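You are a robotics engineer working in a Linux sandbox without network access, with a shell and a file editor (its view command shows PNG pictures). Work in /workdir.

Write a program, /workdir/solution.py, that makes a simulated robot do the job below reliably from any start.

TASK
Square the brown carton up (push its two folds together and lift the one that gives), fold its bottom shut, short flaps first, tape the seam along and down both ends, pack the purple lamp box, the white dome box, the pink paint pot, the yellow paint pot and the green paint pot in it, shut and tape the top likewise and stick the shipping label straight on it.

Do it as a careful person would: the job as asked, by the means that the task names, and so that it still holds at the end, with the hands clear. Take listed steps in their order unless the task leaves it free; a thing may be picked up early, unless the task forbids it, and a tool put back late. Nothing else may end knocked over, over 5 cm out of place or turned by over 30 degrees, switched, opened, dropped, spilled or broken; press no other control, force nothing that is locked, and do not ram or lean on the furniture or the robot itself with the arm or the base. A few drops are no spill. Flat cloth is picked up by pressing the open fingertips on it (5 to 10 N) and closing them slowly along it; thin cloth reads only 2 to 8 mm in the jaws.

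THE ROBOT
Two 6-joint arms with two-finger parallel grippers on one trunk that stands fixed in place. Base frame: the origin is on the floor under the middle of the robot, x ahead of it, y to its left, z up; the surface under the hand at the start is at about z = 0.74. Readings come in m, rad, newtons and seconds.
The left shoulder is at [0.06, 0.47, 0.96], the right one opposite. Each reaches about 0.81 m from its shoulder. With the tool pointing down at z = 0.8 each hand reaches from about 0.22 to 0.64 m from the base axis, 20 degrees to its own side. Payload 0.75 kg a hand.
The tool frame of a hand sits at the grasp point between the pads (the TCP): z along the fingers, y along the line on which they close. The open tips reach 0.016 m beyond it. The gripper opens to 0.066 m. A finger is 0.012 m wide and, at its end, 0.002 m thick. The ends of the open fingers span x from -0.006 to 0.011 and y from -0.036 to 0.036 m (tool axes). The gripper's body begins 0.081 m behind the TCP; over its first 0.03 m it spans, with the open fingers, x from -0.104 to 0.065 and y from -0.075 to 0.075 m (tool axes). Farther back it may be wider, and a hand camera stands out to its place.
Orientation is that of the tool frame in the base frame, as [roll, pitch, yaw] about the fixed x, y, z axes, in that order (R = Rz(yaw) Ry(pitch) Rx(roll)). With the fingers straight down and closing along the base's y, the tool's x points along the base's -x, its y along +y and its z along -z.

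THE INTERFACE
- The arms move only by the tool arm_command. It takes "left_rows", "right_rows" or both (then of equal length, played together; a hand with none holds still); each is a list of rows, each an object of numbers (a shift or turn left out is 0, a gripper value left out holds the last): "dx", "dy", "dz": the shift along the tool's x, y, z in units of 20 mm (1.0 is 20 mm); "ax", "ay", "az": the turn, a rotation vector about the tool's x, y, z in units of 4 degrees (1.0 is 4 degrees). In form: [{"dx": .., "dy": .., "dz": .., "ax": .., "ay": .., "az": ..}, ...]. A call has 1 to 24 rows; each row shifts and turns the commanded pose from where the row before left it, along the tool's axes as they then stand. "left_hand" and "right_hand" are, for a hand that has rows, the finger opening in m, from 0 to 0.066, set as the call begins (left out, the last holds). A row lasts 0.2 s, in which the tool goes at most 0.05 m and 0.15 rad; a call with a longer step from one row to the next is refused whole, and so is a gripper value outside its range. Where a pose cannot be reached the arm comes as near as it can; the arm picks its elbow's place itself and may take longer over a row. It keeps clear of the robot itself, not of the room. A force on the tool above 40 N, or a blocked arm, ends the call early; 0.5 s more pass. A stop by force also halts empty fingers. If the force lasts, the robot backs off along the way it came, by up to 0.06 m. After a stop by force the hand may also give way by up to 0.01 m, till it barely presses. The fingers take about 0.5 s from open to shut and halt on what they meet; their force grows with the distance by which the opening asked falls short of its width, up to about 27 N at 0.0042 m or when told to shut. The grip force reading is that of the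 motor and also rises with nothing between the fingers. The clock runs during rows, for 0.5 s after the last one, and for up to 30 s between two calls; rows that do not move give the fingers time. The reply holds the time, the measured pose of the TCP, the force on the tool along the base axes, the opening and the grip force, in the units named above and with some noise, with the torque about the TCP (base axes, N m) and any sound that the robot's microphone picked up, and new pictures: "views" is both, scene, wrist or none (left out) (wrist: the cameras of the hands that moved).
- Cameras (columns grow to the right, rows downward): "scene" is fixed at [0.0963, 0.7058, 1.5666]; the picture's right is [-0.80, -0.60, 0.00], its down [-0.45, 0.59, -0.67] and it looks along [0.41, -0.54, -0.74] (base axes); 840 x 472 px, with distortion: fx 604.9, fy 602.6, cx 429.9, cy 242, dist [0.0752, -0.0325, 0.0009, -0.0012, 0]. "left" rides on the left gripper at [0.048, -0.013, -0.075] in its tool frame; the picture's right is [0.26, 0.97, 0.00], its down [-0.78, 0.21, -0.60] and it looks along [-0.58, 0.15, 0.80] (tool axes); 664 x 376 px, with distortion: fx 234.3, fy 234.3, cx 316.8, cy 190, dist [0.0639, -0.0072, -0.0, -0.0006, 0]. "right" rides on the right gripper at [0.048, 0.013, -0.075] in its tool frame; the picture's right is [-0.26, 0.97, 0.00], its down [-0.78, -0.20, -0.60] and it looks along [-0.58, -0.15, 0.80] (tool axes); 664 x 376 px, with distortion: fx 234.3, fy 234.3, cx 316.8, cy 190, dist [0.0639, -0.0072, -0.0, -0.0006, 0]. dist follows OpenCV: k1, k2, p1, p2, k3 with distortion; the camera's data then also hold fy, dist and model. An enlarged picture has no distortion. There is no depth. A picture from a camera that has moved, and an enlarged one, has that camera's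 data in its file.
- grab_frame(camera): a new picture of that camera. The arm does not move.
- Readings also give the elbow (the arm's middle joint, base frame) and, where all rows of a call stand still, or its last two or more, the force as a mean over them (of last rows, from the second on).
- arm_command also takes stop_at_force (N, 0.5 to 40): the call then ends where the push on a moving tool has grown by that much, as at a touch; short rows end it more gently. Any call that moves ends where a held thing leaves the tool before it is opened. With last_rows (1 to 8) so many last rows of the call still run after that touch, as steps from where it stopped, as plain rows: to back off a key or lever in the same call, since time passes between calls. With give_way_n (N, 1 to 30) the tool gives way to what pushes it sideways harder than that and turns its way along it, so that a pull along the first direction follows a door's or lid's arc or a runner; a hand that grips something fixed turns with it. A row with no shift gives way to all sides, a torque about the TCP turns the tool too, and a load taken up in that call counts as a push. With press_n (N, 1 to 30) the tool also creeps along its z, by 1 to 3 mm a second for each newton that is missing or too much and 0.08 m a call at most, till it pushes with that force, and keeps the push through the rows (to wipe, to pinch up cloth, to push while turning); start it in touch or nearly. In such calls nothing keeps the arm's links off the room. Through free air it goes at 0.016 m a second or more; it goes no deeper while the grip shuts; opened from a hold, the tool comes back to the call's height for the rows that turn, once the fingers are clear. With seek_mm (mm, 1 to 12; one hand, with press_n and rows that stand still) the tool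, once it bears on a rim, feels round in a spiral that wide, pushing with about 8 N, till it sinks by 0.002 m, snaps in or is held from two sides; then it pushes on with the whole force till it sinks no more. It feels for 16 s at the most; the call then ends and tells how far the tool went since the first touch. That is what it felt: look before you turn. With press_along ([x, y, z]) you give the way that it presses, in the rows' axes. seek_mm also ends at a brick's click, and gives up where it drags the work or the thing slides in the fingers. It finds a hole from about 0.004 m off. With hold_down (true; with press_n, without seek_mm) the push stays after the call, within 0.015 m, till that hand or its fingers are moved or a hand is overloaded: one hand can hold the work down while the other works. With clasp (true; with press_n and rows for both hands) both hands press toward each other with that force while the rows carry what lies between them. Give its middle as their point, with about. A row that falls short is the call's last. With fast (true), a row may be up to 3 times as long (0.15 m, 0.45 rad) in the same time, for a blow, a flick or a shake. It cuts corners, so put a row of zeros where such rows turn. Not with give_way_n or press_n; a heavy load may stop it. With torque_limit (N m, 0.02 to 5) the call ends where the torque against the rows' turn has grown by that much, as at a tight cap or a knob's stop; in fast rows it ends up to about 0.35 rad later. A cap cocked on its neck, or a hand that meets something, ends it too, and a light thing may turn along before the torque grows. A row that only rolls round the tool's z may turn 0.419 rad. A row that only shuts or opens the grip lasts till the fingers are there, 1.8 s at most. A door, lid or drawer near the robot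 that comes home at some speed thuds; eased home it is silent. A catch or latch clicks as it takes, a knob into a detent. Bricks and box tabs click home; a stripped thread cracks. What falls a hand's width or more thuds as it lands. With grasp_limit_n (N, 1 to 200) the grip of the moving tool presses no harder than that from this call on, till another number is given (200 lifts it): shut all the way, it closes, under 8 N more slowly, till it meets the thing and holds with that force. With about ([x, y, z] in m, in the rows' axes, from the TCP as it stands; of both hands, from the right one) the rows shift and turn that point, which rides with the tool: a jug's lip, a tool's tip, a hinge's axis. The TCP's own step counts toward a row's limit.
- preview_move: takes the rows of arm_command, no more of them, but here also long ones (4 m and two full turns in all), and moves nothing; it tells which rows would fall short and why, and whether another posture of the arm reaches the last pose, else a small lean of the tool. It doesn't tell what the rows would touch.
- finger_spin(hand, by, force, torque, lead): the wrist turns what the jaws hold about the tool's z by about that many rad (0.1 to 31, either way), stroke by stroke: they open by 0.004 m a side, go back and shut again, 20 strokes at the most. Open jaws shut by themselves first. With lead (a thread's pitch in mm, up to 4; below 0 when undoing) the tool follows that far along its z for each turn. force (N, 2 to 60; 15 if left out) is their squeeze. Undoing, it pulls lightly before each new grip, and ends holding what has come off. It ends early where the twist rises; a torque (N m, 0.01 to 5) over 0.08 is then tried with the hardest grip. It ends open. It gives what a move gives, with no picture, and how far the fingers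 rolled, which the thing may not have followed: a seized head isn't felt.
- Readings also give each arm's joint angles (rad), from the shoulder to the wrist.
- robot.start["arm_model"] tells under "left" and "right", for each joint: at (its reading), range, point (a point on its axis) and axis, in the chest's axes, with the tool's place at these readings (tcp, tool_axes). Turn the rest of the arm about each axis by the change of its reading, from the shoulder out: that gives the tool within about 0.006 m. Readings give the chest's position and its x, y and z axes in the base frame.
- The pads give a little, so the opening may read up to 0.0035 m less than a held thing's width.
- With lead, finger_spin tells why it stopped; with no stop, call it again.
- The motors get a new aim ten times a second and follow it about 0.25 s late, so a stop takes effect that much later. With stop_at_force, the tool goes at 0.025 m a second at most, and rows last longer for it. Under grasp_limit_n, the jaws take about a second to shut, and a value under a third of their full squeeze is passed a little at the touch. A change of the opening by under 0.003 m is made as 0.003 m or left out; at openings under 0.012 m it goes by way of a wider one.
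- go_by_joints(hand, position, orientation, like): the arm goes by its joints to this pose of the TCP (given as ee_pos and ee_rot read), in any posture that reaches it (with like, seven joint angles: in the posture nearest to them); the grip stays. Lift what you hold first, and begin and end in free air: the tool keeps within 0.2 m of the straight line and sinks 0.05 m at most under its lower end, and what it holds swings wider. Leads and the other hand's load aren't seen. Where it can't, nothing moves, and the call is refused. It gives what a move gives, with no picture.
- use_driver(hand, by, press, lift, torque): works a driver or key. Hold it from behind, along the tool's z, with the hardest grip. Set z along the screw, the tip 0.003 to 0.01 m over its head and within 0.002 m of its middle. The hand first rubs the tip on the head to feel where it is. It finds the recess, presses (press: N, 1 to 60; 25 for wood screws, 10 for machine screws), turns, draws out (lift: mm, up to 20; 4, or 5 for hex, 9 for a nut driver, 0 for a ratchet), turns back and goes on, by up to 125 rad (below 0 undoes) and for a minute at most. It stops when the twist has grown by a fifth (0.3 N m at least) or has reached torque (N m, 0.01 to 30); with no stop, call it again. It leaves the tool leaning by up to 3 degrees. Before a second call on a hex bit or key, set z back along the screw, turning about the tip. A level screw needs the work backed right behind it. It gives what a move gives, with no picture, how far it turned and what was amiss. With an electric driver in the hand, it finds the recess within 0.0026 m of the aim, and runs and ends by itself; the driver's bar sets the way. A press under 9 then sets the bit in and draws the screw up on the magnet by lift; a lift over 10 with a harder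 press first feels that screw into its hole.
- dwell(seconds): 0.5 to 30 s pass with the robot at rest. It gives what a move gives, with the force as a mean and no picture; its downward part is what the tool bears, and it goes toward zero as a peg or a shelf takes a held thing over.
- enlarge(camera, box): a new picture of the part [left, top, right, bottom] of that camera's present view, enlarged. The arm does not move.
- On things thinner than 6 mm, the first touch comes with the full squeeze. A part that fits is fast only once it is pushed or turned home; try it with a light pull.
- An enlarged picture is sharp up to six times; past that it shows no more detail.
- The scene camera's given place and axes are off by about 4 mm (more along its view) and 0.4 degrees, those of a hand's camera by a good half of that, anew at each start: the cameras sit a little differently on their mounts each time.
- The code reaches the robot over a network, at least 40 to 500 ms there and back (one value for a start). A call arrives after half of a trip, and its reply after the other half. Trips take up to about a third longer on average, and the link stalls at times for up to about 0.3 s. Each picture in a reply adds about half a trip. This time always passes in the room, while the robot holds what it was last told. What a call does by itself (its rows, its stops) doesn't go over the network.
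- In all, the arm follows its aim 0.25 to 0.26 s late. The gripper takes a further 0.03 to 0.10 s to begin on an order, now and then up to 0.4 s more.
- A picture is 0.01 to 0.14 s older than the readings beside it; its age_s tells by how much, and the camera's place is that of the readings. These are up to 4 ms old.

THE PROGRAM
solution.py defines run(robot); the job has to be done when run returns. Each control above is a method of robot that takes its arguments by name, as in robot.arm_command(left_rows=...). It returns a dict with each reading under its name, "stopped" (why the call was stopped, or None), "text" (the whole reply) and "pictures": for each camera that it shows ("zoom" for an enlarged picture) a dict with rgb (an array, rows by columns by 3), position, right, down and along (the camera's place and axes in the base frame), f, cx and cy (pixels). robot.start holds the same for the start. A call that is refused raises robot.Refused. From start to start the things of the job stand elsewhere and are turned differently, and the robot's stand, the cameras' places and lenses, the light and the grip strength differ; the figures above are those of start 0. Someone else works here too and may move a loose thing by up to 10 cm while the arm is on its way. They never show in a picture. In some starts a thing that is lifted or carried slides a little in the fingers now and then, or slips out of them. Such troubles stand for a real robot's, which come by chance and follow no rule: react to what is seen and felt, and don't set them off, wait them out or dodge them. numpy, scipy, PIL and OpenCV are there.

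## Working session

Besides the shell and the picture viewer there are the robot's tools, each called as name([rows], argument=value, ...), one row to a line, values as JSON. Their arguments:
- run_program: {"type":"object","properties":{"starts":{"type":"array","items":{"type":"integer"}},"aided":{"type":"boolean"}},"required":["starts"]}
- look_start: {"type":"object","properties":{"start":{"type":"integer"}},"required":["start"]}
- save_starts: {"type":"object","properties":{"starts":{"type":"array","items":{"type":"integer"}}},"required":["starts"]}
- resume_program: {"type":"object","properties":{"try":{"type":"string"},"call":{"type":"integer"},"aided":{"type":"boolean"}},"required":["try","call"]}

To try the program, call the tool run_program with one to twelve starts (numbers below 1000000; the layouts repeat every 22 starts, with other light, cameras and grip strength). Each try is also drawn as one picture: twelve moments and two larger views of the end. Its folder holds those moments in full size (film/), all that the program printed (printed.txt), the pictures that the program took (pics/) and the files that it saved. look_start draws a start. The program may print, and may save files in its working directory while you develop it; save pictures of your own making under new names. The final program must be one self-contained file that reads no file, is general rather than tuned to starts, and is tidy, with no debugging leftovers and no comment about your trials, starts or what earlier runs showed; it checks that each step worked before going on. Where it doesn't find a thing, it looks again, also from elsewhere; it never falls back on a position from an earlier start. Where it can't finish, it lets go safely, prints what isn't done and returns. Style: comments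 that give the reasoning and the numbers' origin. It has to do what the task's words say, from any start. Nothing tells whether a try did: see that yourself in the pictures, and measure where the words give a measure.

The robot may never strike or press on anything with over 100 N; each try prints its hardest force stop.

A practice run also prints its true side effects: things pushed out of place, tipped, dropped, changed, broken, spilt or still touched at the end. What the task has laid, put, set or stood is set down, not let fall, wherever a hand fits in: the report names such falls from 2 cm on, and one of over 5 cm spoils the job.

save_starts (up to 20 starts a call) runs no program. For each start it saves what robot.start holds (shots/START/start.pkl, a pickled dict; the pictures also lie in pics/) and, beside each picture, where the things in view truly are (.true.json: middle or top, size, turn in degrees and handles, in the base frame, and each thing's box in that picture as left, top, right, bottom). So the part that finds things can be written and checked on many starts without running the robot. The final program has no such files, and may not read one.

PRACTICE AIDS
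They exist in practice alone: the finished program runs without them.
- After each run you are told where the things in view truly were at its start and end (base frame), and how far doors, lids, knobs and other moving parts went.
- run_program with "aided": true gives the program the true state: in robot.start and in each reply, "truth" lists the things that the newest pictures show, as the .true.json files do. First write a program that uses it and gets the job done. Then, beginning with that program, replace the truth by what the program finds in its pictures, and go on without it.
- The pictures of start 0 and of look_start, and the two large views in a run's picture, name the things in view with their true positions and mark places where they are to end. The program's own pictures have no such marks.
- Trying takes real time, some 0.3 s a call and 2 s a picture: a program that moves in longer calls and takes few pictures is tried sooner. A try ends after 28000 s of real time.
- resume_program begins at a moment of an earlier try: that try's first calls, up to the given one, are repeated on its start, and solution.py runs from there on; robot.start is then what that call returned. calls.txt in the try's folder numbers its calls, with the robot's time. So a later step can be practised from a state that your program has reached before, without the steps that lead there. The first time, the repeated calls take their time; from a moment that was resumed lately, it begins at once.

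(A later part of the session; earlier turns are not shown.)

```bash
cd /workdir && cat src/a_core.py src/b_rig.py
```

```text
import numpy as np
import cv2
from scipy.ndimage import gaussian_filter, map_coordinates
from scipy.optimize import least_squares
from scipy.spatial.distance import cdist
from scipy.spatial.transform import Rotation

X, Y, Z = np.eye(3)
TABLE = 0.74                      # height of the table top, from the job's description
HANDS = ("left", "right")
OTHER = {"left": "right", "right": "left"}


class Trouble(Exception):
    """A step did not work and could not be put right."""


# ---------------------------------------------------------------- geometry

def vec(*v):
    return np.array(v, float)


def unit(v):
    v = np.asarray(v, float)
    return v / np.linalg.norm(v)


def turn(axis, degrees):
    x, y, z = unit(axis)
    K, a = np.array([[0, -z, y], [z, 0, -x], [-y, x, 0]]), np.radians(degrees)[..., None, None]
    return np.eye(3) + np.sin(a) * K + (1 - np.cos(a)) * K @ K


def apply(R, v):
    return (R @ np.asarray(v, float)[..., None])[..., 0]


def grid(*ranges):
    """All combinations of the values, one flat array to each range."""
    return [values.ravel() for values in np.meshgrid(*ranges, indexing="ij")]


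def rotvec(R):
    return Rotation.from_matrix(R).as_rotvec()


def from_rotvec(v):
    return Rotation.from_rotvec(v).as_matrix()


def rot_about(i, j, a):
    """The turn of axis i toward axis j by a (rad), for one angle or an array of them."""
    R = np.zeros(np.shape(a) + (3, 3))
    R[..., 3 - i - j, 3 - i - j] = 1
    R[..., i, i] = R[..., j, j] = np.cos(a)
    R[..., j, i] = np.sin(a)
    R[..., i, j] = -R[..., j, i]
    return R


def rot_z(a):
    return rot_about(0, 1, a)


def rot_y(a):
    return rot_about(2, 0, a)


def axes_zy(z, y):
    """Tool axes with the fingers along z, closing as nearly along y as that allows."""
    z = unit(z)
    y = unit(np.asarray(y, float) - z * np.dot(y, z))
    return np.c_[np.cross(y, z), y, z]


def axes_zx(z, x):
    z = unit(z)
    x = unit(np.asarray(x, float) - z * np.dot(x, z))
    return np.c_[x, np.cross(z, x), z]


class Pose:
    """A rigid frame, or an array of them. pose * other chains frames; pose(points) maps points out of it."""

    def __init__(self, p=(0, 0, 0), R=None):
        self.p = np.array(p, float)
        self.R = np.eye(3) if R is None else np.array(R, float)
        if self.p.shape != self.R.shape[:-1]:
            shape = np.broadcast_shapes(self.p.shape, self.R.shape[:-1])
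            self.p, self.R = np.broadcast_to(self.p, shape), np.broadcast_to(self.R, shape + (3,))

    def __mul__(self, other):
        return Pose(self(other.p), self.R @ other.R)

    def __call__(self, points):
        return apply(self.R, points) + self.p

    def __getitem__(self, index):
        return Pose(self.p[index], self.R[index])

    def inv(self):
        back = np.swapaxes(self.R, -1, -2)
        return Pose(-apply(back, self.p), back)

    def shifted(self, d):
        return Pose(self.p + np.asarray(d, float), self.R)

    def turned(self, axis, degrees, about=None):
        Q = turn(axis, degrees)
        c = self.p if about is None else np.asarray(about, float)
        return Pose(c + apply(Q, self.p - c), Q @ self.R)

    def toward(self, other, t):
        return Pose(self.p + (other.p - self.p) * t,
                    self.R @ from_rotvec(rotvec(self.R.T @ other.R) * t))

    def gap(self, other):
        """Distance (m) and angle (degrees) to another pose."""
        return (np.linalg.norm(other.p - self.p),
                np.degrees(np.linalg.norm(rotvec(self.R.T @ other.R))))


def stack(poses):
    """Poses, or arrays of them, side by side along a new last index."""
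    return Pose(np.stack(np.broadcast_arrays(*[pose.p for pose in poses]), -2),
                np.stack(np.broadcast_arrays(*[pose.R for pose in poses]), -3))


# -------------------------------------------------------------- kinematics
# Link lengths and joint ranges are those of robot.start["arm_model"] with all joints at zero.
# The third of its seven joints is fixed, so six are kept here.

READ_SHOULDER = {"left": vec(0.06, 0.47, 0.96), "right": vec(0.06, -0.47, 0.96)}
SHOULDER = dict(READ_SHOULDER)            # where the shoulders truly are, once the arms are calibrated
SENSE = {"left": -1, "right": 1}          # the left arm's waist and rolls count the other way
UPPER_ARM, FOREARM, WRIST_TO_TCP = vec(0.0595, 0, 0.3), 0.3, 0.1998
JOINT_MIN = vec(-3.054, -1.815, 0.035, -3.054, -1.833, -3.054)
JOINT_MAX = vec(3.054, 1.222, 3.107, 3.054, 2.199, 3.054)


def links(hand, q):
    """Origins and axes of upper arm, forearm, wrist and tool, for one set of angles or many."""
    s, q = SENSE[hand], np.asarray(q, float)
    upper = rot_z(s * q[..., 0]) @ rot_y(q[..., 1])
    elbow = SHOULDER[hand] + upper @ UPPER_ARM
    fore = upper @ rot_y(q[..., 2])
    wrist = elbow + fore[..., 2] * FOREARM
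    rolled = fore @ rot_z(s * q[..., 3])
    R = rolled @ rot_y(q[..., 4]) @ rot_z(s * q[..., 5])
    origins = np.stack([SHOULDER[hand] + 0 * elbow, elbow, wrist, wrist + R[..., 2] * WRIST_TO_TCP], -2)
    return origins, np.stack([upper, fore, rolled, R], -3)


def chain(hand, q):
    """The tool's pose, the joints' axes and a point on each."""
    s, (origins, (upper, fore, rolled, R)) = SENSE[hand], links(hand, q)
    axes = np.array([s * Z, upper[:, 1], upper[:, 1], s * fore[:, 2], rolled[:, 1], s * R[:, 2]])
    return Pose(origins[3], R), axes, origins[[0, 0, 1, 2, 2, 2]]


def forward(hand, q):
    origins, axes = links(hand, q)
    return Pose(origins[..., 3, :], axes[..., 3, :, :])


def as_read(hand, q):
    """The tool's pose as the robot reckons it from these readings."""
    return forward(hand, q).shifted(READ_SHOULDER[hand] - SHOULDER[hand])


def inverse(hand, p, R):
    """The two elbow-up joint sets (wrist bent one way or the other) for poses; NaN if too far."""
    s = SENSE[hand]
    w = p - R[..., 2] * WRIST_TO_TCP - SHOULDER[hand]
    upper, kink = np.linalg.norm(UPPER_ARM), np.arctan2(UPPER_ARM[0], UPPER_ARM[2])
    c = ((w * w).sum(-1) - upper ** 2 - FOREARM ** 2) / (2 * upper * FOREARM)
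    bend, waist = np.arccos(np.where(np.abs(c) <= 1, c, np.nan)), np.arctan2(w[..., 1], w[..., 0])
    lean = (np.arctan2(np.hypot(w[..., 0], w[..., 1]), w[..., 2])
            - np.arctan2(FOREARM * np.sin(bend), upper + FOREARM * np.cos(bend)))
    M = np.swapaxes(rot_z(waist) @ rot_y(lean + bend), -1, -2) @ R
    return np.array([np.stack([s * waist, lean - kink, bend + kink, s * np.arctan2(k * M[..., 1, 2], k * M[..., 0, 2]),
                               k * np.arccos(np.clip(M[..., 2, 2], -1, 1)),
                               s * np.arctan2(k * M[..., 2, 1], -k * M[..., 2, 0])], -1) for k in (1, -1)])


def postures(hand, pose):
    return [q for q in inverse(hand, pose.p, pose.R) if np.isfinite(q).all()]


def nearest_posture(hand, pose, q):
    found = postures(hand, pose)
    return min(found, key=lambda other: np.abs(other - q).sum()) if found else None


def force_torque(hand, q, force, point):
    """The torque on each joint of a force that acts at a point given in the tool's frame."""
    pose, axes, points = chain(hand, q)
    return (axes * np.cross(pose(point) - points, force)).sum(1)


def gravity_torque(hand, q):
    """Weight's torque on each joint, with rough link masses for an arm of this size."""
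    pose, axes, points = chain(hand, q)
    shoulder, elbow, wrist = points[1], points[2], points[3]
    masses = ((1, 0.79, shoulder + (elbow - shoulder) * 0.68), (2, 0.73, elbow + (wrist - elbow) * 0.62),
              (4, 0.67, wrist + pose.R[:, 2] * 0.082))
    torque = np.zeros(6)
    for last, mass, at in masses:
        arm = np.cross(at - points[:last + 1], -9.81 * mass * Z)
        torque[:last + 1] += (axes[:last + 1] * arm).sum(1)
    return torque


# ----------------------------------------------------------------- cameras

class View:
    """A picture with the place and lens of its camera."""

    def __init__(self, picture):
        self.rgb = np.asarray(picture["rgb"])
        self.given = Pose(picture["position"], Rotation.from_matrix(
            np.c_[picture["right"], picture["down"], picture["along"]]).as_matrix())
        self.pose = self.given
        self.focal = vec(picture["f"], picture.get("fy", picture["f"]))
        self.centre = vec(picture["cx"], picture["cy"])
        self.dist = np.array(picture.get("dist", np.zeros(5)), float)
        self.size = vec(self.rgb.shape[1], self.rgb.shape[0])

    def project(self, points, pose=None):
        """Pixels of points; those behind the camera or far outside its field land off the picture."""
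        pose = pose or self.pose
        v = (np.atleast_2d(points) - pose.p) @ pose.R
        depth = np.maximum(v[:, 2], 1e-6)
        x, y = np.clip(v[:, 0] / depth, -2, 2), np.clip(v[:, 1] / depth, -2, 2)
        k1, k2, p1, p2, k3 = self.dist
        r2 = np.minimum(x * x + y * y, 4.0)
        g = 1 + r2 * (k1 + r2 * (k2 + r2 * k3))
        uv = np.c_[x * g + 2 * p1 * x * y + p2 * (r2 + 2 * x * x),
                   y * g + p1 * (r2 + 2 * y * y) + 2 * p2 * x * y] * self.focal + self.centre
        uv[v[:, 2] < 0.005] = -1000
        return uv

    def rays(self, pixels):
        K = np.array([[self.focal[0], 0, self.centre[0]], [0, self.focal[1], self.centre[1]], [0, 0, 1]])
        flat = cv2.undistortPoints(np.asarray(pixels, float).reshape(-1, 1, 2), K, self.dist).reshape(-1, 2)
        d = np.c_[flat, np.ones(len(flat))] @ self.pose.R.T
        return d / np.linalg.norm(d, axis=1, keepdims=True)

    def at_height(self, pixels, z):
        d = self.rays(pixels)
        return self.pose.p + d * ((z - self.pose.p[2]) / d[:, 2])[:, None]

    def inside(self, uv, border=0):
        return ((uv >= border) & (uv <= self.size - 1 - border)).all(-1)

    def sample(self, image, uv):
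        return map_coordinates(image, [uv[..., 1], uv[..., 0]], order=1, cval=np.nan)

    def plan(self, image, z, x_range, y_range, cell):
        """The image laid out on the level plane z: rows run along x, columns along y."""
        xs, ys = np.arange(*x_range, cell), np.arange(*y_range, cell)
        uv = self.project(np.stack(grid(xs, ys, [z]), -1)).reshape(len(xs), len(ys), 2).astype(np.float32)
        return cv2.remap(image, uv[..., 0], uv[..., 1], cv2.INTER_LINEAR), self.inside(uv)


# ------------------------------------------------------------------ motion

# A moving joint trails its aim by its friction, and sags under its load; both were measured from
# the readings of slow moves (degrees, and degrees per N m of weight's torque).
FRICTION = np.radians(vec(0.20, 0.65, 0.35, 0.20, 0.27, 0.20))
FRICTION_BY_LOAD = np.radians(vec(0, 0.075, 0.03, 0, 0, 0))
SAG = np.radians(vec(0, 0.21, 0.07, 0.3, 0.3, 0))
GIVE = np.radians(vec(0.3, 0.21, 0.09, 0.3, 0.3, 4.5))       # how far a joint yields to 1 N m from outside
OPEN = 0.066
TIP = vec(0.0045, 0, 0.016)       # midway between the fingertips, in the tool's frame
DOWN = axes_zy(-Z, Y)


class Arm:
    """One arm. Poses and joint angles here are the true ones: the readings plus `offset`."""

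    def __init__(self, hand):
        self.hand = hand
        self.offset = np.zeros(6)     # true joint angles less their readings
        self.mount = Pose()           # the hand camera's true place, in its given frame
        self.q = None                 # joint angles last aimed at
        self.drive = np.zeros(6)      # which way each joint was last driven, from -1 to 1
        self.trim = np.zeros(6)       # further lead, learnt from the readings while settling
        self.sent = None              # the pose that the robot holds as its command
        self.width = OPEN
        self.load = []                # what it carries, as boxes in the tool's frame
        self.weight = (0.0, TIP)      # the weight of that (N), and where it acts

    @property
    def aim(self):
        return forward(self.hand, self.q)

    def slack(self, q):
        """How far (rad) the joints are from their stops; a straight elbow counts as a stop."""
        read = q - self.offset
        return min(np.min(read - JOINT_MIN), np.min(JOINT_MAX - read), read[2] - 0.25)

    def solve(self, pose, near=None):
        q = nearest_posture(self.hand, pose, self.q if near is None else near)
        if q is None or self.slack(q) < 0.02:
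            raise Trouble(f"the {self.hand} hand cannot reach {np.round(pose.p, 3)}")
        return q

    def pressing(self, q, force, point=TIP):
        """The angles to aim at so that, held at q by what it touches, the tool exerts this force."""
        return q + GIVE * force_torque(self.hand, q, force, point)

    def command(self, q):
        """The pose to command so that the arm comes to the joint angles q."""
        # A joint's lead swings over within a tenth of a degree of travel the other way.
        self.drive = np.clip(self.drive + (q - self.q) / np.radians(0.1), -1, 1)
        self.q = q
        own, carried = gravity_torque(self.hand, q), force_torque(self.hand, q, -Z * self.weight[0], self.weight[1])
        lead = self.drive * (FRICTION + FRICTION_BY_LOAD * np.abs(own + carried)) - SAG * own - GIVE * carried + self.trim
        read = np.clip(q - self.offset + lead, JOINT_MIN + 0.005, JOINT_MAX - 0.005)
        read[2] = max(read[2], 0.21)
        return as_read(self.hand, read)

    def row(self, q):
        """The row of arm_command that leads on to q (its units are 20 mm and 4 degrees)."""
        target = self.command(q)
        # A swing of the lead can overrun a row's limit (50 mm, 8.6 degrees); the next row makes it up.
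        excess = max(np.array(self.sent.gap(target)) / (0.049, 8.4))
        if excess > 1:
            target = self.sent.toward(target, 1 / excess)
        step, self.sent = self.sent.inv() * target, target
        values = np.r_[step.p / 0.02, np.degrees(rotvec(step.R)) / 4]
        return dict(zip(("dx", "dy", "dz", "ax", "ay", "az"), map(float, values)))


class Rig:
    """Both arms and the cameras, with the errors of their readings taken out."""

    def __init__(self, robot):
        self.robot = robot
        self.arms = {hand: Arm(hand) for hand in HANDS}
        self.left, self.right = self.arms["left"], self.arms["right"]
        self.scene = View(robot.start["pictures"]["scene"])
        self.scene_fix = Pose()       # the scene camera's true place, in its given frame
        self.reply = robot.start
        self.heard = ""               # the sounds since this was last emptied
        for arm in self.arms.values():
            arm.q = self.joints(arm.hand)
            arm.width = self.reply[arm.hand + "_width"]

    def call(self, name, **arguments):
        reply = getattr(self.robot, name)(**arguments)
        if "left_ee_pos" in reply:
            self.reply = reply
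        self.heard += "".join(line for line in reply.get("text", "").splitlines() if line.startswith("heard"))
        return reply

    def read_joints(self, hand):
        return np.array(self.reply[hand + "_joint angles"], float)[[0, 1, 3, 4, 5, 6]]

    def joints(self, hand):
        return self.read_joints(hand) + self.arms[hand].offset

    def at(self, hand):
        """Where the tool truly is."""
        return forward(hand, self.joints(hand))

    def opening(self, hand):
        return self.reply[hand + "_width"]

    def jump(self, hand, q):
        """Go by joints. This also makes the robot's command known exactly, which rows never do."""
        arm = self.arms[hand]
        target = arm.command(q)
        like = np.insert(q - arm.offset, 2, 0.0)
        self.call("go_by_joints", hand=hand, position=target.p.tolist(), like=like.tolist(),
                  orientation=Rotation.from_matrix(target.R).as_euler("xyz").tolist())
        arm.sent = target

    def play(self, tracks, widths=None, **options):
        """Run lists of joint angles, one entry to a row of 0.2 s, for one hand or both."""
        count = len(next(iter(tracks.values())))
        size = int(np.ceil(count / np.ceil(count / 24)))
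        for first in range(0, count, size):
            arguments = dict(options)
            for hand, track in tracks.items():
                arm = self.arms[hand]
                arguments[hand + "_rows"] = [arm.row(q) for q in track[first:first + size]]
                if widths and widths.get(hand) is not None:
                    arm.width = arguments[hand + "_hand"] = float(widths[hand])
            if first + size < count:
                arguments.pop("views", None)
            reply = self.call("arm_command", **arguments)
            if reply["stopped"] or "out of reach" in reply["text"]:
                self.after_stop(tracks, reply)
        return reply

    def after_stop(self, hands, reply):
        for hand in hands:
            arm = self.arms[hand]
            arm.q, arm.trim = self.joints(hand), np.zeros(6)
            self.jump(hand, arm.q)
        raise Trouble(f"a move was stopped ({reply['stopped'] or 'out of reach'})")

    def travel(self, hand, way, **options):
        """Go through postures by the joints. Rows cannot pass a straight wrist, so go_by_joints does that part."""
        arm, plain = self.arms[hand], []
        for a, b in zip([arm.q] + way, way):
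            q = np.linspace(a, b, 60)
            q = q[np.abs(q[:, 4] - arm.offset[4]) < 0.2]
            if len(q):
                self.move(**{hand: plain + [q[0]]}, **options)
                for between_ends in np.linspace(q[0], q[-1], int(np.abs(q[-1] - q[0]).max() / 0.8) + 2)[1:]:
                    self.jump(hand, between_ends)
                plain = []
            plain.append(b)
        self.move(**{hand: plain}, **options)

    def move(self, left=None, right=None, speed=0.15, spin=35, hold=0, widths=None, by_joints=False, **options):
        """Take the hands through poses, in step with each other, easing in and out.

        speed is in m/s and spin in degrees/s. Between poses the tool goes straight, or with
        by_joints the joints do; then joint angles may be given in place of poses."""
        ways = {hand: way if isinstance(way, list) else [way]
                for hand, way in zip(HANDS, (left, right)) if way is not None}
        legs = max([len(way) for way in ways.values()], default=1)
        for hand in widths or {}:
            ways.setdefault(hand, [self.arms[hand].q])
        fine = {hand: self.trace(hand, way + way[-1:] * (legs - len(way)), by_joints) for hand, way in ways.items()}
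        # The time for each fine step is set by whichever hand, or joint, needs longest for it.
        steps = np.full(len(next(iter(fine.values()))) - 1, 1e-6)
        for hand, track in fine.items():
            poses = [forward(hand, q) for q in track]
            gaps = np.array([a.gap(b) for a, b in zip(poses, poses[1:])])
            swing = np.degrees(np.abs(np.diff(track, axis=0)).max(1))
            steps = np.max([steps, gaps[:, 0] / speed, gaps[:, 1] / spin, swing / (1.5 * spin)], axis=0)
        clock = np.r_[0, np.cumsum(steps)]
        rows = int(np.ceil(clock[-1] / 0.2 + 1.2))
        pace = np.ones(rows)
        pace[[0, -1]] = 0.4           # an abrupt start or stop makes the soft joints overshoot
        times = np.r_[np.cumsum(pace) / pace.sum(), np.ones(hold)] * clock[-1]
        tracks = {hand: list(np.array([np.interp(times, clock, joint) for joint in track.T]).T)
                  for hand, track in fine.items()}
        return self.play(tracks, widths, **options)

    def trace(self, hand, way, by_joints, pieces=16):
        """Joint angles in fine steps along a way, from the present aim on."""
        arm = self.arms[hand]
        track = [arm.q]
        for goal in way:
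            begin = track[-1]
            shares = np.arange(1, pieces + 1) / pieces
            if by_joints or not isinstance(goal, Pose):
                end = arm.solve(goal, begin) if isinstance(goal, Pose) else goal
                track += [begin + (end - begin) * t for t in shares]
                continue
            for t in shares:
                track.append(arm.solve(forward(hand, begin).toward(goal, t), track[-1]))
                if np.abs(track[-1] - track[-2]).max() > 1.2:
                    raise Trouble(f"the {hand} wrist would have to flip on its way")
        return np.array(track)

    def grip(self, hand, width, **options):
        self.play({hand: [self.arms[hand].q] * 3}, {hand: width}, **options)
        return self.opening(hand)

    def look(self, camera, around=None):
        """A new picture; with points `around`, the scene camera's is enlarged to just hold them."""
        if around is None:
            return self.view(camera, self.call("grab_frame", camera=camera)["pictures"][camera])
        uv = self.scene.project(around, self.scene.given * self.scene_fix)
        box = np.r_[np.maximum(uv.min(0), 0), np.minimum(uv.max(0), self.scene.size - 1)]
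        return self.view(camera, self.call("enlarge", camera=camera, box=[int(v) for v in box])["pictures"]["zoom"])

    def view(self, camera, picture):
        """A picture just taken, with the true place of its camera and the arms as they stand in it."""
        view = View(picture)
        view.camera, view.read = camera, {hand: self.read_joints(hand) for hand in HANDS}
        view.opening = {hand: self.opening(hand) for hand in HANDS}
        if camera != "scene":
            view.given = as_read(camera, view.read[camera]).inv() * view.given
        self.place(view)
        return view

    def place(self, view):
        arm = self.arms.get(view.camera)
        view.pose = forward(arm.hand, view.read[arm.hand] + arm.offset) * view.given * arm.mount if arm else view.given * self.scene_fix
```

```bash
cd /workdir && cat src/c_carton.py src/d_calib.py src/e_plan.py
```

```text
# ------------------------------------------------------- the carton's shape
# Measured on enlarged pictures of the flat carton. Its frame sits in the middle of the inner face
# of the "front" wall, the long one that lies on the table at first: x runs along that wall to the
# left, y across the tube to the "back" wall, z from the bottom flaps to the top flaps.

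LONG, WIDE, BOARD = 0.24, 0.17, 0.004
HALF_LONG_WALL, HALF_SHORT_WALL, FLAP, SLOT = 0.051, 0.047, 0.085, 0.003
DECK, STANDING = HALF_LONG_WALL + BOARD / 2, HALF_LONG_WALL + FLAP     # from the middle to a shut end, an open end
FLAT = 2.0                        # degrees that the flat carton stands open
WALLS = ("front", "left", "back", "right")
LONG_WALLS, SHORT_WALLS = WALLS[::2], WALLS[1::2]
LYING = np.c_[Y, Z, X]            # the frame's axes as the carton lies at first, turned straight


class Slab:
    """A box: its frame and half sizes."""

    def __init__(self, pose, half, name=""):
        self.pose, self.half, self.name = pose, np.array(half, float), name

    def corners(self):
        return self.pose(np.array([[i, j, k] for i in (-1, 1) for j in (-1, 1) for k in (-1, 1)]) * self.half)

    def crossed(self, eye, points, grow=0.0):
        """Whether the sight lines from the eye to the points pass through the box."""
        o = (eye - self.pose.p) @ self.pose.R
        d = (points - eye) @ self.pose.R
        d = np.where(np.abs(d) < 1e-9, 1e-9, d)
        a, b = (-self.half - grow - o) / d, (self.half + grow - o) / d
        enter, leave = np.minimum(a, b).max(1), np.maximum(a, b).min(1)
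        return (enter < leave) & (enter < 1) & (leave > 0)

    def distance(self, points):
        return np.linalg.norm(np.maximum(np.abs((points - self.pose.p) @ self.pose.R) - self.half, 0), axis=1)


class Carton:
    """The carton's place, how far it stands open, and how far each flap is folded in (degrees)."""

    def __init__(self, pose, opened=FLAT, flaps=None):
        self.pose, self.opened = pose, opened
        self.flaps = {(wall, end): 0.0 for wall in WALLS for end in (-1, 1)}
        self.flaps.update(flaps or {})

    def wall(self, name):
        """A wall's frame (x along it, y inward, z up the tube), half length and half height."""
        a = np.radians(self.opened)
        side = vec(-np.cos(a), np.sin(a), 0)
        start, along, length = {
            "front": (-X * LONG / 2, X, LONG), "left": (X * LONG / 2, side, WIDE),
            "back": (X * LONG / 2 + side * WIDE, -X, LONG), "right": (-X * LONG / 2 + side * WIDE, -side, WIDE)}[name]
        inward = np.cross(Z, along)
        frame = Pose(start + along * length / 2 - inward * BOARD / 2, np.c_[along, inward, Z])
        return self.pose * frame, length / 2, HALF_LONG_WALL if length == LONG else HALF_SHORT_WALL

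    def flap(self, name, end):
        """A flap's frame on its crease (z out along the flap, y inward) and half its length."""
        frame, half, height = self.wall(name)
        tilt = turn(X, -self.flaps[name, end])
        return frame * Pose(Z * end * height, tilt if end > 0 else turn(Y, 180) @ tilt), half - SLOT

    def folded(self, flaps):
        return Carton(self.pose, self.opened, {**self.flaps, **flaps})

    @property
    def middle(self):
        """The carton's axes at the middle of the tube."""
        return self.pose * Pose(turn(Z, -self.opened) @ -X * WIDE / 2)

    @property
    def stands(self):
        return abs(self.pose.R[2, 2]) > 0.7

    @property
    def end_up(self):
        return 1 if self.pose.R[2, 2] > 0 else -1

    @property
    def deck(self):
        """The middle of the upper end's outside once it is shut: x along the seam, z up."""
        return self.middle * Pose(R=turn(X, 90 - 90 * self.end_up)) * Pose(Z * DECK)

    def slabs(self):
        found = []
        for name in WALLS:
            frame, half, height = self.wall(name)
            found.append(Slab(frame, (half, BOARD / 2, height), (name, 0)))
            for end in (-1, 1):
                frame, half = self.flap(name, end)
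                found.append(Slab(frame * Pose(Z * FLAP / 2), (half, BOARD / 2, FLAP / 2), (name, end)))
        return found


def flat_carton(x, y, yaw):
    """The flat carton with the middle of its outline at x, y."""
    R = rot_z(yaw) @ LYING
    return Carton(Pose(vec(x, y, TABLE + BOARD) + R[:, 0] * WIDE / 2, R))


def upright_carton(x, y, yaw, end_up, flaps=None):
    """The squared carton on its open top flaps (end_up -1), or on its shut bottom (end_up 1)."""
    middle = Pose((x, y, TABLE + (DECK if end_up > 0 else STANDING)), rot_z(yaw) @ turn(X, 90 - 90 * end_up))
    shut = {(wall, -1): 90.0 for wall in WALLS} if end_up > 0 else {}
    return Carton(middle * Pose(-Y * WIDE / 2), 90.0, {**shut, **(flaps or {})})


# ------------------------------------------------------------------ colours

def brownness(rgb):
    """Near 1 on card in any light, near 0 or below on the grey table and the black robot."""
    c = np.asarray(rgb, np.float32)
    r, g, b = c[..., 0], c[..., 1], c[..., 2]
    # Card reads about (170, 130, 85): half its red is missing in blue, and green lies midway.
    tint = (r - b) / (r + 20)
    return tint / 0.42


def card_mask(rgb):
    c = np.asarray(rgb, np.float32)
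    r, g, b = c[..., 0], c[..., 1], c[..., 2]
    share = (g - b) / np.maximum(r - b, 1)
    return (brownness(rgb) > 0.5) & (share > 0.3) & (share < 0.8) & (r > 45)


# --------------------------------------------------------- self-calibration
# The joints read up to 7 degrees off, which puts a fingertip 25 mm from where it is believed. The
# errors are constant through a run, so they can be found from a few pictures of a known shape:
# the flat carton's outline.

def flat_outline():
    """Points round the flat carton's upper face, and the outward direction at each, in its frame."""
    points, outward = [], []
    slabs = {slab.name: slab for slab in Carton(Pose()).slabs()}
    for (wall, end), slab in slabs.items():
        if wall not in ("back", "left"):
            continue
        hx, hy, hz = slab.half
        fold = 1 if wall == "back" else -1            # which end of this wall is a fold of the outline
        edges = [((fold * hx, -hy, 0.004 - hz), (fold * hx, -hy, hz - 0.004), fold * X)] if end == 0 else [
            ((fold * end * hx, -hy, 0.004 - hz), (fold * end * hx, -hy, hz - 0.004), fold * end * X),
            ((0.004 - hx, -hy, hz), (hx - 0.004, -hy, hz), Z)]
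        for a, b, out in edges:
            count = int(np.linalg.norm(np.subtract(a, b)) / 0.006)
            points += list(slab.pose(np.linspace(a, b, count)))
            outward += [slab.pose.R @ out] * count
    return np.array(points), np.array(outward)


def find_flat_carton(view):
    """Slide a rectangle of the flat carton's size over a plan of the card-coloured pixels."""
    cell, x_range, y_range = 0.005, (0.1, 0.8), (-0.5, 0.5)
    plan, _ = view.plan(card_mask(view.rgb).astype(np.float32), TABLE + 0.012, x_range, y_range, cell)
    offsets = np.arange(-54, 55) * cell
    u, v = np.meshgrid(offsets, offsets, indexing="ij")
    best = (-1, 0, 0, 0)
    for yaw in np.radians(np.arange(-60, 61, 3)):
        along, across = np.abs(v * np.cos(yaw) - u * np.sin(yaw)), np.abs(u * np.cos(yaw) + v * np.sin(yaw))
        inner = (along < 0.205) & (across < 0.135)
        rim = (along < 0.225) & (across < 0.155) & ~inner
        score = cv2.filter2D(plan, -1, ((inner - 1.5 * rim) / inner.sum()).astype(np.float32), borderType=cv2.BORDER_CONSTANT)
        i, j = np.unravel_index(score.argmax(), score.shape)
        best = max(best, (score[i, j], x_range[0] + i * cell, y_range[0] + j * cell, yaw))
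    return np.array(best[1:]) if best[0] > 0.55 else None


def edge_normals(view, points, outward, along):
    uv = view.project(points)
    t = view.project(points + along * 1e-3) - uv
    n = np.c_[t[:, 1], -t[:, 0]] / np.maximum(np.linalg.norm(t, axis=1), 1e-9)[:, None]
    return uv, n * np.sign(((view.project(points + outward * 1e-3) - uv) * n).sum(1))[:, None]


def match_outline(view, points, outward, reach):
    """Look across the outline, up to `reach` pixels, for where the lit card ends."""
    if not hasattr(view, "red"):
        view.red = gaussian_filter(view.rgb[..., 0].astype(np.float32), 0.6)
        view.brown = gaussian_filter(brownness(view.rgb), 0.7)
    uv, n = edge_normals(view, points, outward, np.cross(outward, Z))
    s = np.arange(-reach - 4, reach + 4.01, 0.25 if reach < 10 else 0.5)
    k = int(round(1 / (s[1] - s[0])))
    line = uv[:, None] + s[None, :, None] * n[:, None]
    red, brown = view.sample(view.red, line), view.sample(view.brown, line)
    middle = slice(4 * k, -4 * k)
    drop = np.nan_to_num((red[:, 3 * k:-5 * k] - red[:, 5 * k:-3 * k]) / (red[:, 2 * k:-6 * k] + 10))
    beyond_red, beyond = red[:, 8 * k:], brown[:, 8 * k:]
    # Card inside and no card outside; and not black outside either, which would be a finger.
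    drop[~((brown[:, 2 * k:-6 * k] > 0.6) & (beyond < 0.45) & (beyond_red > 0.24 * red[:, 2 * k:-6 * k]))] = 0
    best = drop.argmax(1)
    good = drop.max(1) > 0.12
    return good, uv + s[middle][best][:, None] * n, n


def viewing(hand, p, target, roll=0):
    """The tool's pose at p with the target in a clear part of the hand camera's picture."""
    sight = unit(target - p)
    # The fingers leave the picture clear about 20 degrees off their own direction.
    return Pose(p, turn(sight, -SENSE[hand] * roll) @ axes_zx(sight, (SHOULDER[hand] - p) * [1, 1, 0] - Z * 0.2) @ turn(Y, 20))


def calibration_postures(arm, middle):
    """Postures that show the carton to the hand's camera, with the wrist bent and rolled differently."""
    side, found = -SENSE[arm.hand], []
    for x, y, z, roll in ((0.30, 0.20, 1.08, 0), (0.50, 0.22, 1.02, 40), (0.48, 0.30, 0.93, -10),
                          (0.40, 0.14, 1.00, -50), (0.30, 0.16, 0.94, 20), (0.30, 0.32, 1.00, 70)):
        found += postures(arm.hand, viewing(arm.hand, vec(x, side * y + 0.5 * middle[1], z), middle, roll))[:1]
    return [q for q in found if arm.slack(q) > 0.1 and q[4] > 0.15]


class Calibration:
    """The errors of joints, shoulders and cameras, and the flat carton's place, as fitted to some views."""

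    # How far each unknown is expected to be off: cameras from the job's description, arms as measured.
    ARM = np.r_[np.radians([2, 0.7, 0.7, 4, 2, 4]), 0.004, 0.004, 0.002, [0.002] * 3, [0.004] * 3]
    SPREAD = np.r_[ARM, ARM, 0.004, 0.004, 0.007, [0.007] * 3, 0.05, 0.05, 0.3]

    def __init__(self, rig, views, place):
        self.rig, self.views, self.place = rig, views, place
        self.points, self.outward = flat_outline()
        self.x = np.zeros(len(self.SPREAD))
        self.sightings = []           # for each thing, its views with the direction in which each shows it

    def use(self, x):
        """Put these errors into force. Returns the carton."""
        x = x * self.SPREAD
        for hand, part in zip(HANDS, (x[:15], x[15:30])):
            arm = self.rig.arms[hand]
            arm.offset, arm.mount = part[:6], Pose(part[9:12], from_rotvec(part[12:]))
            SHOULDER[hand] = READ_SHOULDER[hand] + part[6:9]
        self.rig.scene_fix = Pose(x[30:33], from_rotvec(x[33:36]))
        for view in self.views:
            self.rig.place(view)
        return flat_carton(*(self.place + x[36:]))

    def tie(self, top, views_and_points):
        """Note where several views see one point at the height `top`: they must come to agree on it."""
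        if len(views_and_points) > 1:
            self.sightings.append((top, [(view, view.pose.inv()(point)) for view, point in views_and_points]))

    def disagreement(self):
        """How far, in pixels, the sightings of each thing lie from their mean."""
        found = [[]]
        for top, seen in self.sightings:
            eyes, rays = np.array([(view.pose.p, view.pose.R @ ray) for view, ray in seen]).swapaxes(0, 1)
            spots = (eyes + rays * ((top - eyes[:, 2]) / rays[:, 2])[:, None])[:, :2]
            sharp = np.array([view.focal[0] for view, _ in seen]) * -rays[:, 2] / (rays * rays).sum(1)
            found.append(((spots - np.average(spots, 0, sharp ** 2)) * sharp[:, None]).ravel())
        return np.concatenate(found)

    def fit(self, reaches):
        """Match the outline within each reach (pixels) in turn. Returns the share of it that fits in each view."""
        for reach in reaches:
            carton = self.use(self.x)
            matches = [match_outline(view, carton.pose(self.points), self.outward @ carton.pose.R.T,
                                     min(reach, 14) + 2 if view.camera == "scene" else reach) for view in self.views]

            def misses(x):
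                world = self.use(x).pose(self.points)
                return [((view.project(world[good]) - found[good]) * n[good]).sum(1)
                        for view, (good, found, n) in zip(self.views, matches)]

            def errors(x):
                # Neighbouring points of the outline err alike, so each counts for a third only.
                return np.r_[np.concatenate(misses(x)) / 3, self.disagreement() / 0.7]

            for _ in range(2):
                weight = 1 / np.sqrt(1 + (errors(self.x) / max(reach / 15, 0.25)) ** 2) / max(1, reach / 8)
                ties = len(self.disagreement())
                weight[len(weight) - ties:] = 1 / np.sqrt(1 + (self.disagreement() / 2) ** 2)
                self.x = least_squares(lambda x: np.r_[errors(x) * weight, x], self.x, method="lm", max_nfev=130).x
        return np.array([np.sum(np.abs(miss) < 1.2) / len(self.points) for miss in misses(self.x)])


# --------------------------------------------------------------- clearance
# The robot keeps clear of nothing in the room, so every motion is first tried on a model in which
# the arms and the things are sets of boxes.

def block(x, y, z, pose=Pose(), name=""):
    """A box from its ranges, in mm, along the axes of a frame."""
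    ranges = np.array([x, y, z]) / 1000
    return Slab(pose * Pose(ranges.mean(1)), (ranges[:, 1] - ranges[:, 0]) / 2, name)


# Measured on pictures of the arms. The links are numbered as links() returns them.
BODY = [(0, block((-35, 35), (-50, 50), (0, 300))), (0, block((-25, 90), (-50, 50), (265, 335))),
        (1, block((-28, 28), (-50, 50), (-30, 60))), (1, block((-22, 22), (-24, 24), (60, 200))),
        (2, block((-30, 30), (-42, 42), (-110, 25))),
        (3, block((-42, 42), (-42, 42), (-232, -145))), (3, block((-38, 27), (-38, 38), (-145, -100))),
        (3, block((-19, 21), (-77, 77), (-105, -72))),           # the fingers' rail
        (3, block((-112, -60), (-27, 27), (-142, -93))), (3, block((-62, -35), (-18, 18), (-150, -110))),
        (3, block((20, 63), (-26, 26), (-95, -68)))]             # the two cameras and their stalk
# A finger in slices from its tip back: the range along the tool's x, the thickness, the range along z.
FINGER = [((-2, 11), 3, (11, 16)), ((-4, 12), 6, (3, 11)), ((-8, 15), 10, (-7, 3)), ((-12, 18), 14, (-18, -7)),
          ((-16, 21), 19, (-30, -18)), ((-21, 25), 25, (-45, -30)), ((-27, 29), 33, (-72, -45))]
ROOM = [block((190, 1200), (-900, 900), (600, 740), name="table"),
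        block((-300, 195), (-700, 700), (600, 832), name="platform")]


class Shape:
    """Boxes through the moments of a motion: centres and axes by moment and box, and half sizes."""

    def __init__(self, p, R, half):
        self.p, self.R, self.half = p, R, half

    @staticmethod
    def of(*moments):
        return Shape(np.array([[s.pose.p for s in slabs] for slabs in moments]),
                     np.array([[s.pose.R for s in slabs] for slabs in moments]),
                     np.array([s.half for s in moments[0]]))

    @staticmethod
    def arm(hand, q, opening, load=(), tips=0):
        """An arm with what it carries, less the first `tips` slices of its fingers."""
        parts = BODY + [(3, slab) for slab in load]
        for x, thick, z in FINGER[tips:]:
            parts += [(3, block(x, sorted((k * opening * 500, k * (opening * 500 + thick))), z)) for k in (-1, 1)]
        origins, axes = links(hand, np.atleast_2d(q))
        link, local = [i for i, _ in parts], Shape.of([slab for _, slab in parts])
        axes = axes[:, link]
        return Shape(origins[:, link] + (axes @ local.p[0, :, :, None])[..., 0], axes @ local.R, local.half)

    def only(self, boxes):
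        return Shape(self.p[:, boxes], self.R[:, boxes], self.half[boxes])

    def during(self, moments):
        return Shape(self.p[moments], self.R[moments], self.half) if len(self.p) > 1 else self

    def gaps(self, other, most=0.05):
        """For each moment the least gap to another shape: below zero where they overlap."""
        count, batch = max(len(self.p), len(other.p)), 1 + 100000 // (len(self.half) * len(other.half))
        if count > batch:             # in batches, to spare memory
            return np.concatenate([self.during(slice(i, i + batch)).gaps(other.during(slice(i, i + batch)), most)
                                   for i in range(0, count, batch)])
        pa, Ra, pb, Rb = (np.broadcast_to(v, (count,) + v.shape[1:]) for v in (self.p, self.R, other.p, other.R))
        # Only pairs whose one box comes near the ball round the other are worked out in full.
        local = pa[:, None] @ Rb - (pb[:, :, None] @ Rb)
        outside = np.maximum(np.abs(local) - other.half[:, None], 0)
        k, j, i = np.nonzero((outside * outside).sum(-1) < (most + np.linalg.norm(self.half, axis=1)) ** 2)
        a, b = self.half[i], other.half[j]
        M = np.swapaxes(Ra[k, i], 1, 2) @ Rb[k, j]
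        t = ((pb[k, j] - pa[k, i])[:, None] @ Ra[k, i])[:, 0]
        A, u, v = np.abs(M), [1, 2, 0], [2, 0, 1]
        # Two boxes are apart by the widest gap along a face's normal or across two edges.
        faces = np.maximum(np.abs(t) - a - (A @ b[..., None])[..., 0],
                           np.abs(t[:, None] @ M)[:, 0] - b - (a[:, None] @ A)[:, 0])
        edges = (np.abs(t[:, v, None] * M[:, u] - t[:, u, None] * M[:, v])
                 - a[:, u, None] * A[:, v] - a[:, v, None] * A[:, u]
                 - b[:, None, u] * A[:, :, v] - b[:, None, v] * A[:, :, u] - 1e-5) / np.sqrt(np.maximum(1 - M * M, 1e-9))
        least = np.full(count, most)
        np.minimum.at(least, k, np.maximum(faces.max(1), edges.max((1, 2))))
        return least


def self_gaps(shape):
    """Gaps between a hand (past its wrist) and its own upper arm."""
    return shape.only(slice(7, None)).gaps(shape.only(slice(0, 3)))


def between(a, b, step=0.04):
    """Joint angles from a to b, close enough that no part of the arm moves more than about 2 cm."""
    count = int(np.abs((b - a) * [1, 1, 0.8, 0.45, 0.45, 0.3]).max() / step) + 2
    return np.linspace(a, b, count)


def strain(arm, q):
    """A cost for postures near the joints' stops, near full stretch or with the wrist straight."""
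    read = q - arm.offset
    room = np.min([(read - JOINT_MIN).min(-1), (JOINT_MAX - read).min(-1),
                   0.5 * (read[..., 2] - 0.25), np.abs(read[..., 4]) + 0.05], axis=0)
    return np.where(room > 0.1, 3 * np.maximum(1 - room / 0.45, 0) ** 2, np.inf)


def crowding(gap, least=0.004, ample=0.022):
    """A cost for coming close to things."""
    return np.where(gap > least, 8 * np.maximum(1 - (gap - least) / (ample - least), 0) ** 2, np.inf)


def all_tracks(arm, poses, cost, price=0.0, near=None):
    """For each run of poses (by candidate and step) its joint track and its cost.

    cost(q, step) prices postures; a run costs its own price and that of its dearest step."""
    q = inverse(arm.hand, poses.p, poses.R)
    count, q = q.shape[1], q.reshape(-1, *q.shape[2:])
    total = strain(arm, q).max(1) + np.resize(price, len(q))
    total[np.abs(np.diff(q, axis=1)).max((1, 2), initial=0) > 0.9] = np.inf
    if near is not None:
        total += 0.1 * np.nan_to_num(np.linalg.norm(q[:, 0] - near, axis=1))
    crowded = np.zeros(len(q))
    for step in range(q.shape[1]):
        alive = np.nonzero(np.isfinite(total + crowded))[0]
        if len(alive):
            crowded[alive] = np.maximum(crowded[alive], cost(q[alive, step], step))
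    # Each run was tried with the wrist bent either way.
    better = np.argmin((total + crowded).reshape(2, count), 0) * count + np.arange(count)
    return q[better], (total + crowded)[better]


def best_track(arm, poses, cost, price=0.0, near=None):
    """The index, joint track and cost of the cheapest of these runs."""
    tracks, costs = all_tracks(arm, poses, cost, price, near)
    best = np.argmin(costs)
    if not np.isfinite(costs[best]):
        raise Trouble(f"the {arm.hand} hand finds no room")
    return best, tracks[best], costs[best]


def best_chain(arm, stages, keep=2500):
    """The cheapest smooth track that takes one of the poses of each stage, and its dearest step.

    A stage is an array of poses, their prices and a function that prices postures."""
    layers = []
    for poses, price, cost in stages:
        q = inverse(arm.hand, poses.p, poses.R).reshape(-1, 6)
        own = strain(arm, q) + np.resize(price, len(q))
        alive = np.isfinite(own)
        q, own = q[alive], own[alive] + (cost(q[alive]) if alive.any() else 0)
        kept = np.argsort(own)[:min(keep, np.isfinite(own).sum())]
        if len(kept) == 0:
            raise Trouble(f"the {arm.hand} hand finds no room")
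        q, own, total, source = q[kept], own[kept], own[kept], None
        if layers:
            leap = cdist(q, layers[-1][0], "sqeuclidean")
            ways = layers[-1][2] + np.where((leap < 0.8) & (np.outer(q[:, 4], layers[-1][0][:, 4]) > 0), 6 * leap, np.inf)
            total, source = own + ways.min(1), ways.argmin(1)
        layers.append((q, own, total, source))
    best, track, dearest = np.argmin(layers[-1][2]), [], 0
    if not np.isfinite(layers[-1][2][best]):
        raise Trouble(f"the {arm.hand} hand finds no smooth way")
    for q, own, _, source in layers[::-1]:
        track.insert(0, q[best])
        dearest, best = max(dearest, own[best]), None if source is None else source[best]
    return np.array(track), dearest


RANDOM = np.random.default_rng(0)


def route(arm, goal, gaps):
    """Joint angles to go by on a clear way to the goal; gaps(q) tells the clearance of postures."""
    start = arm.q
    ends = gaps(np.array([start, goal]))

    def shortfall(way):
        """How far the way comes within 25 mm of things; near its ends it may be as close as they are."""
        q = np.concatenate([between(a, b) for a, b in zip([start] + way, way)])
        far = [np.abs(q - end).max(1) for end in (start, goal)]
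        wanted = np.min([np.full(len(q), 0.025)] + [gap - 0.002 + 0.06 * d for gap, d in zip(ends, far)], axis=0)
        return np.max(wanted - gaps(q))

    def above(q):
        """No further stop, or one straight above this end of the way."""
        raised = [nearest_posture(arm.hand, forward(arm.hand, q).shifted(Z * up), q) for up in (0.06, 0.12)]
        return [[]] + [[up] for up in raised if up is not None and arm.slack(up) > 0.1 and np.abs(up - q).max() < 0.9]

    best, stops = (shortfall([goal]), [goal]), [(head, tail) for head in above(start) for tail in above(goal)]
    for spread in (0.1, 0.25, 0.4, 0.6, 0.8, 1.0, 0.5, 0.7):
        if best[0] <= 0 or (best[0] < 0.008 and spread > 0.5):
            break
        ways = []
        for shares in [[0.5], [0.15, 0.85]] * 40:
            head, tail = stops[RANDOM.integers(len(stops))]
            a, b = (head or [start])[0], (tail or [goal])[0]
            # Ways round things mostly lead over them, with the upper arm leaning back.
            shift = (RANDOM.normal(size=6) * [0.6, 0.5, 0.6, 0.8, 0.8, 0.5] - [0, 0.5, 0.3, 0, 0, 0]) * spread
            vias = [a + (b - a) * t + shift + RANDOM.normal(size=6) * 0.25 * spread for t in shares]
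            if min(map(arm.slack, vias)) > 0.1 and gaps(np.array(vias)).min() > 0.03:
                ways.append(head + vias + tail + [goal])
        ways.sort(key=lambda way: np.linalg.norm(np.diff([start] + way, axis=0), axis=1).sum())
        for way in ways[:25]:
            best = min(best, (shortfall(way), way), key=lambda tried: tried[0])
            if best[0] <= 0:
                break
    if best[0] > 0.015:
        raise Trouble(f"no clear way was found for the {arm.hand} arm")
    log("route", round(best[0], 3), len(best[1])) if best[0] > 0.004 else None
    return best[1]
```

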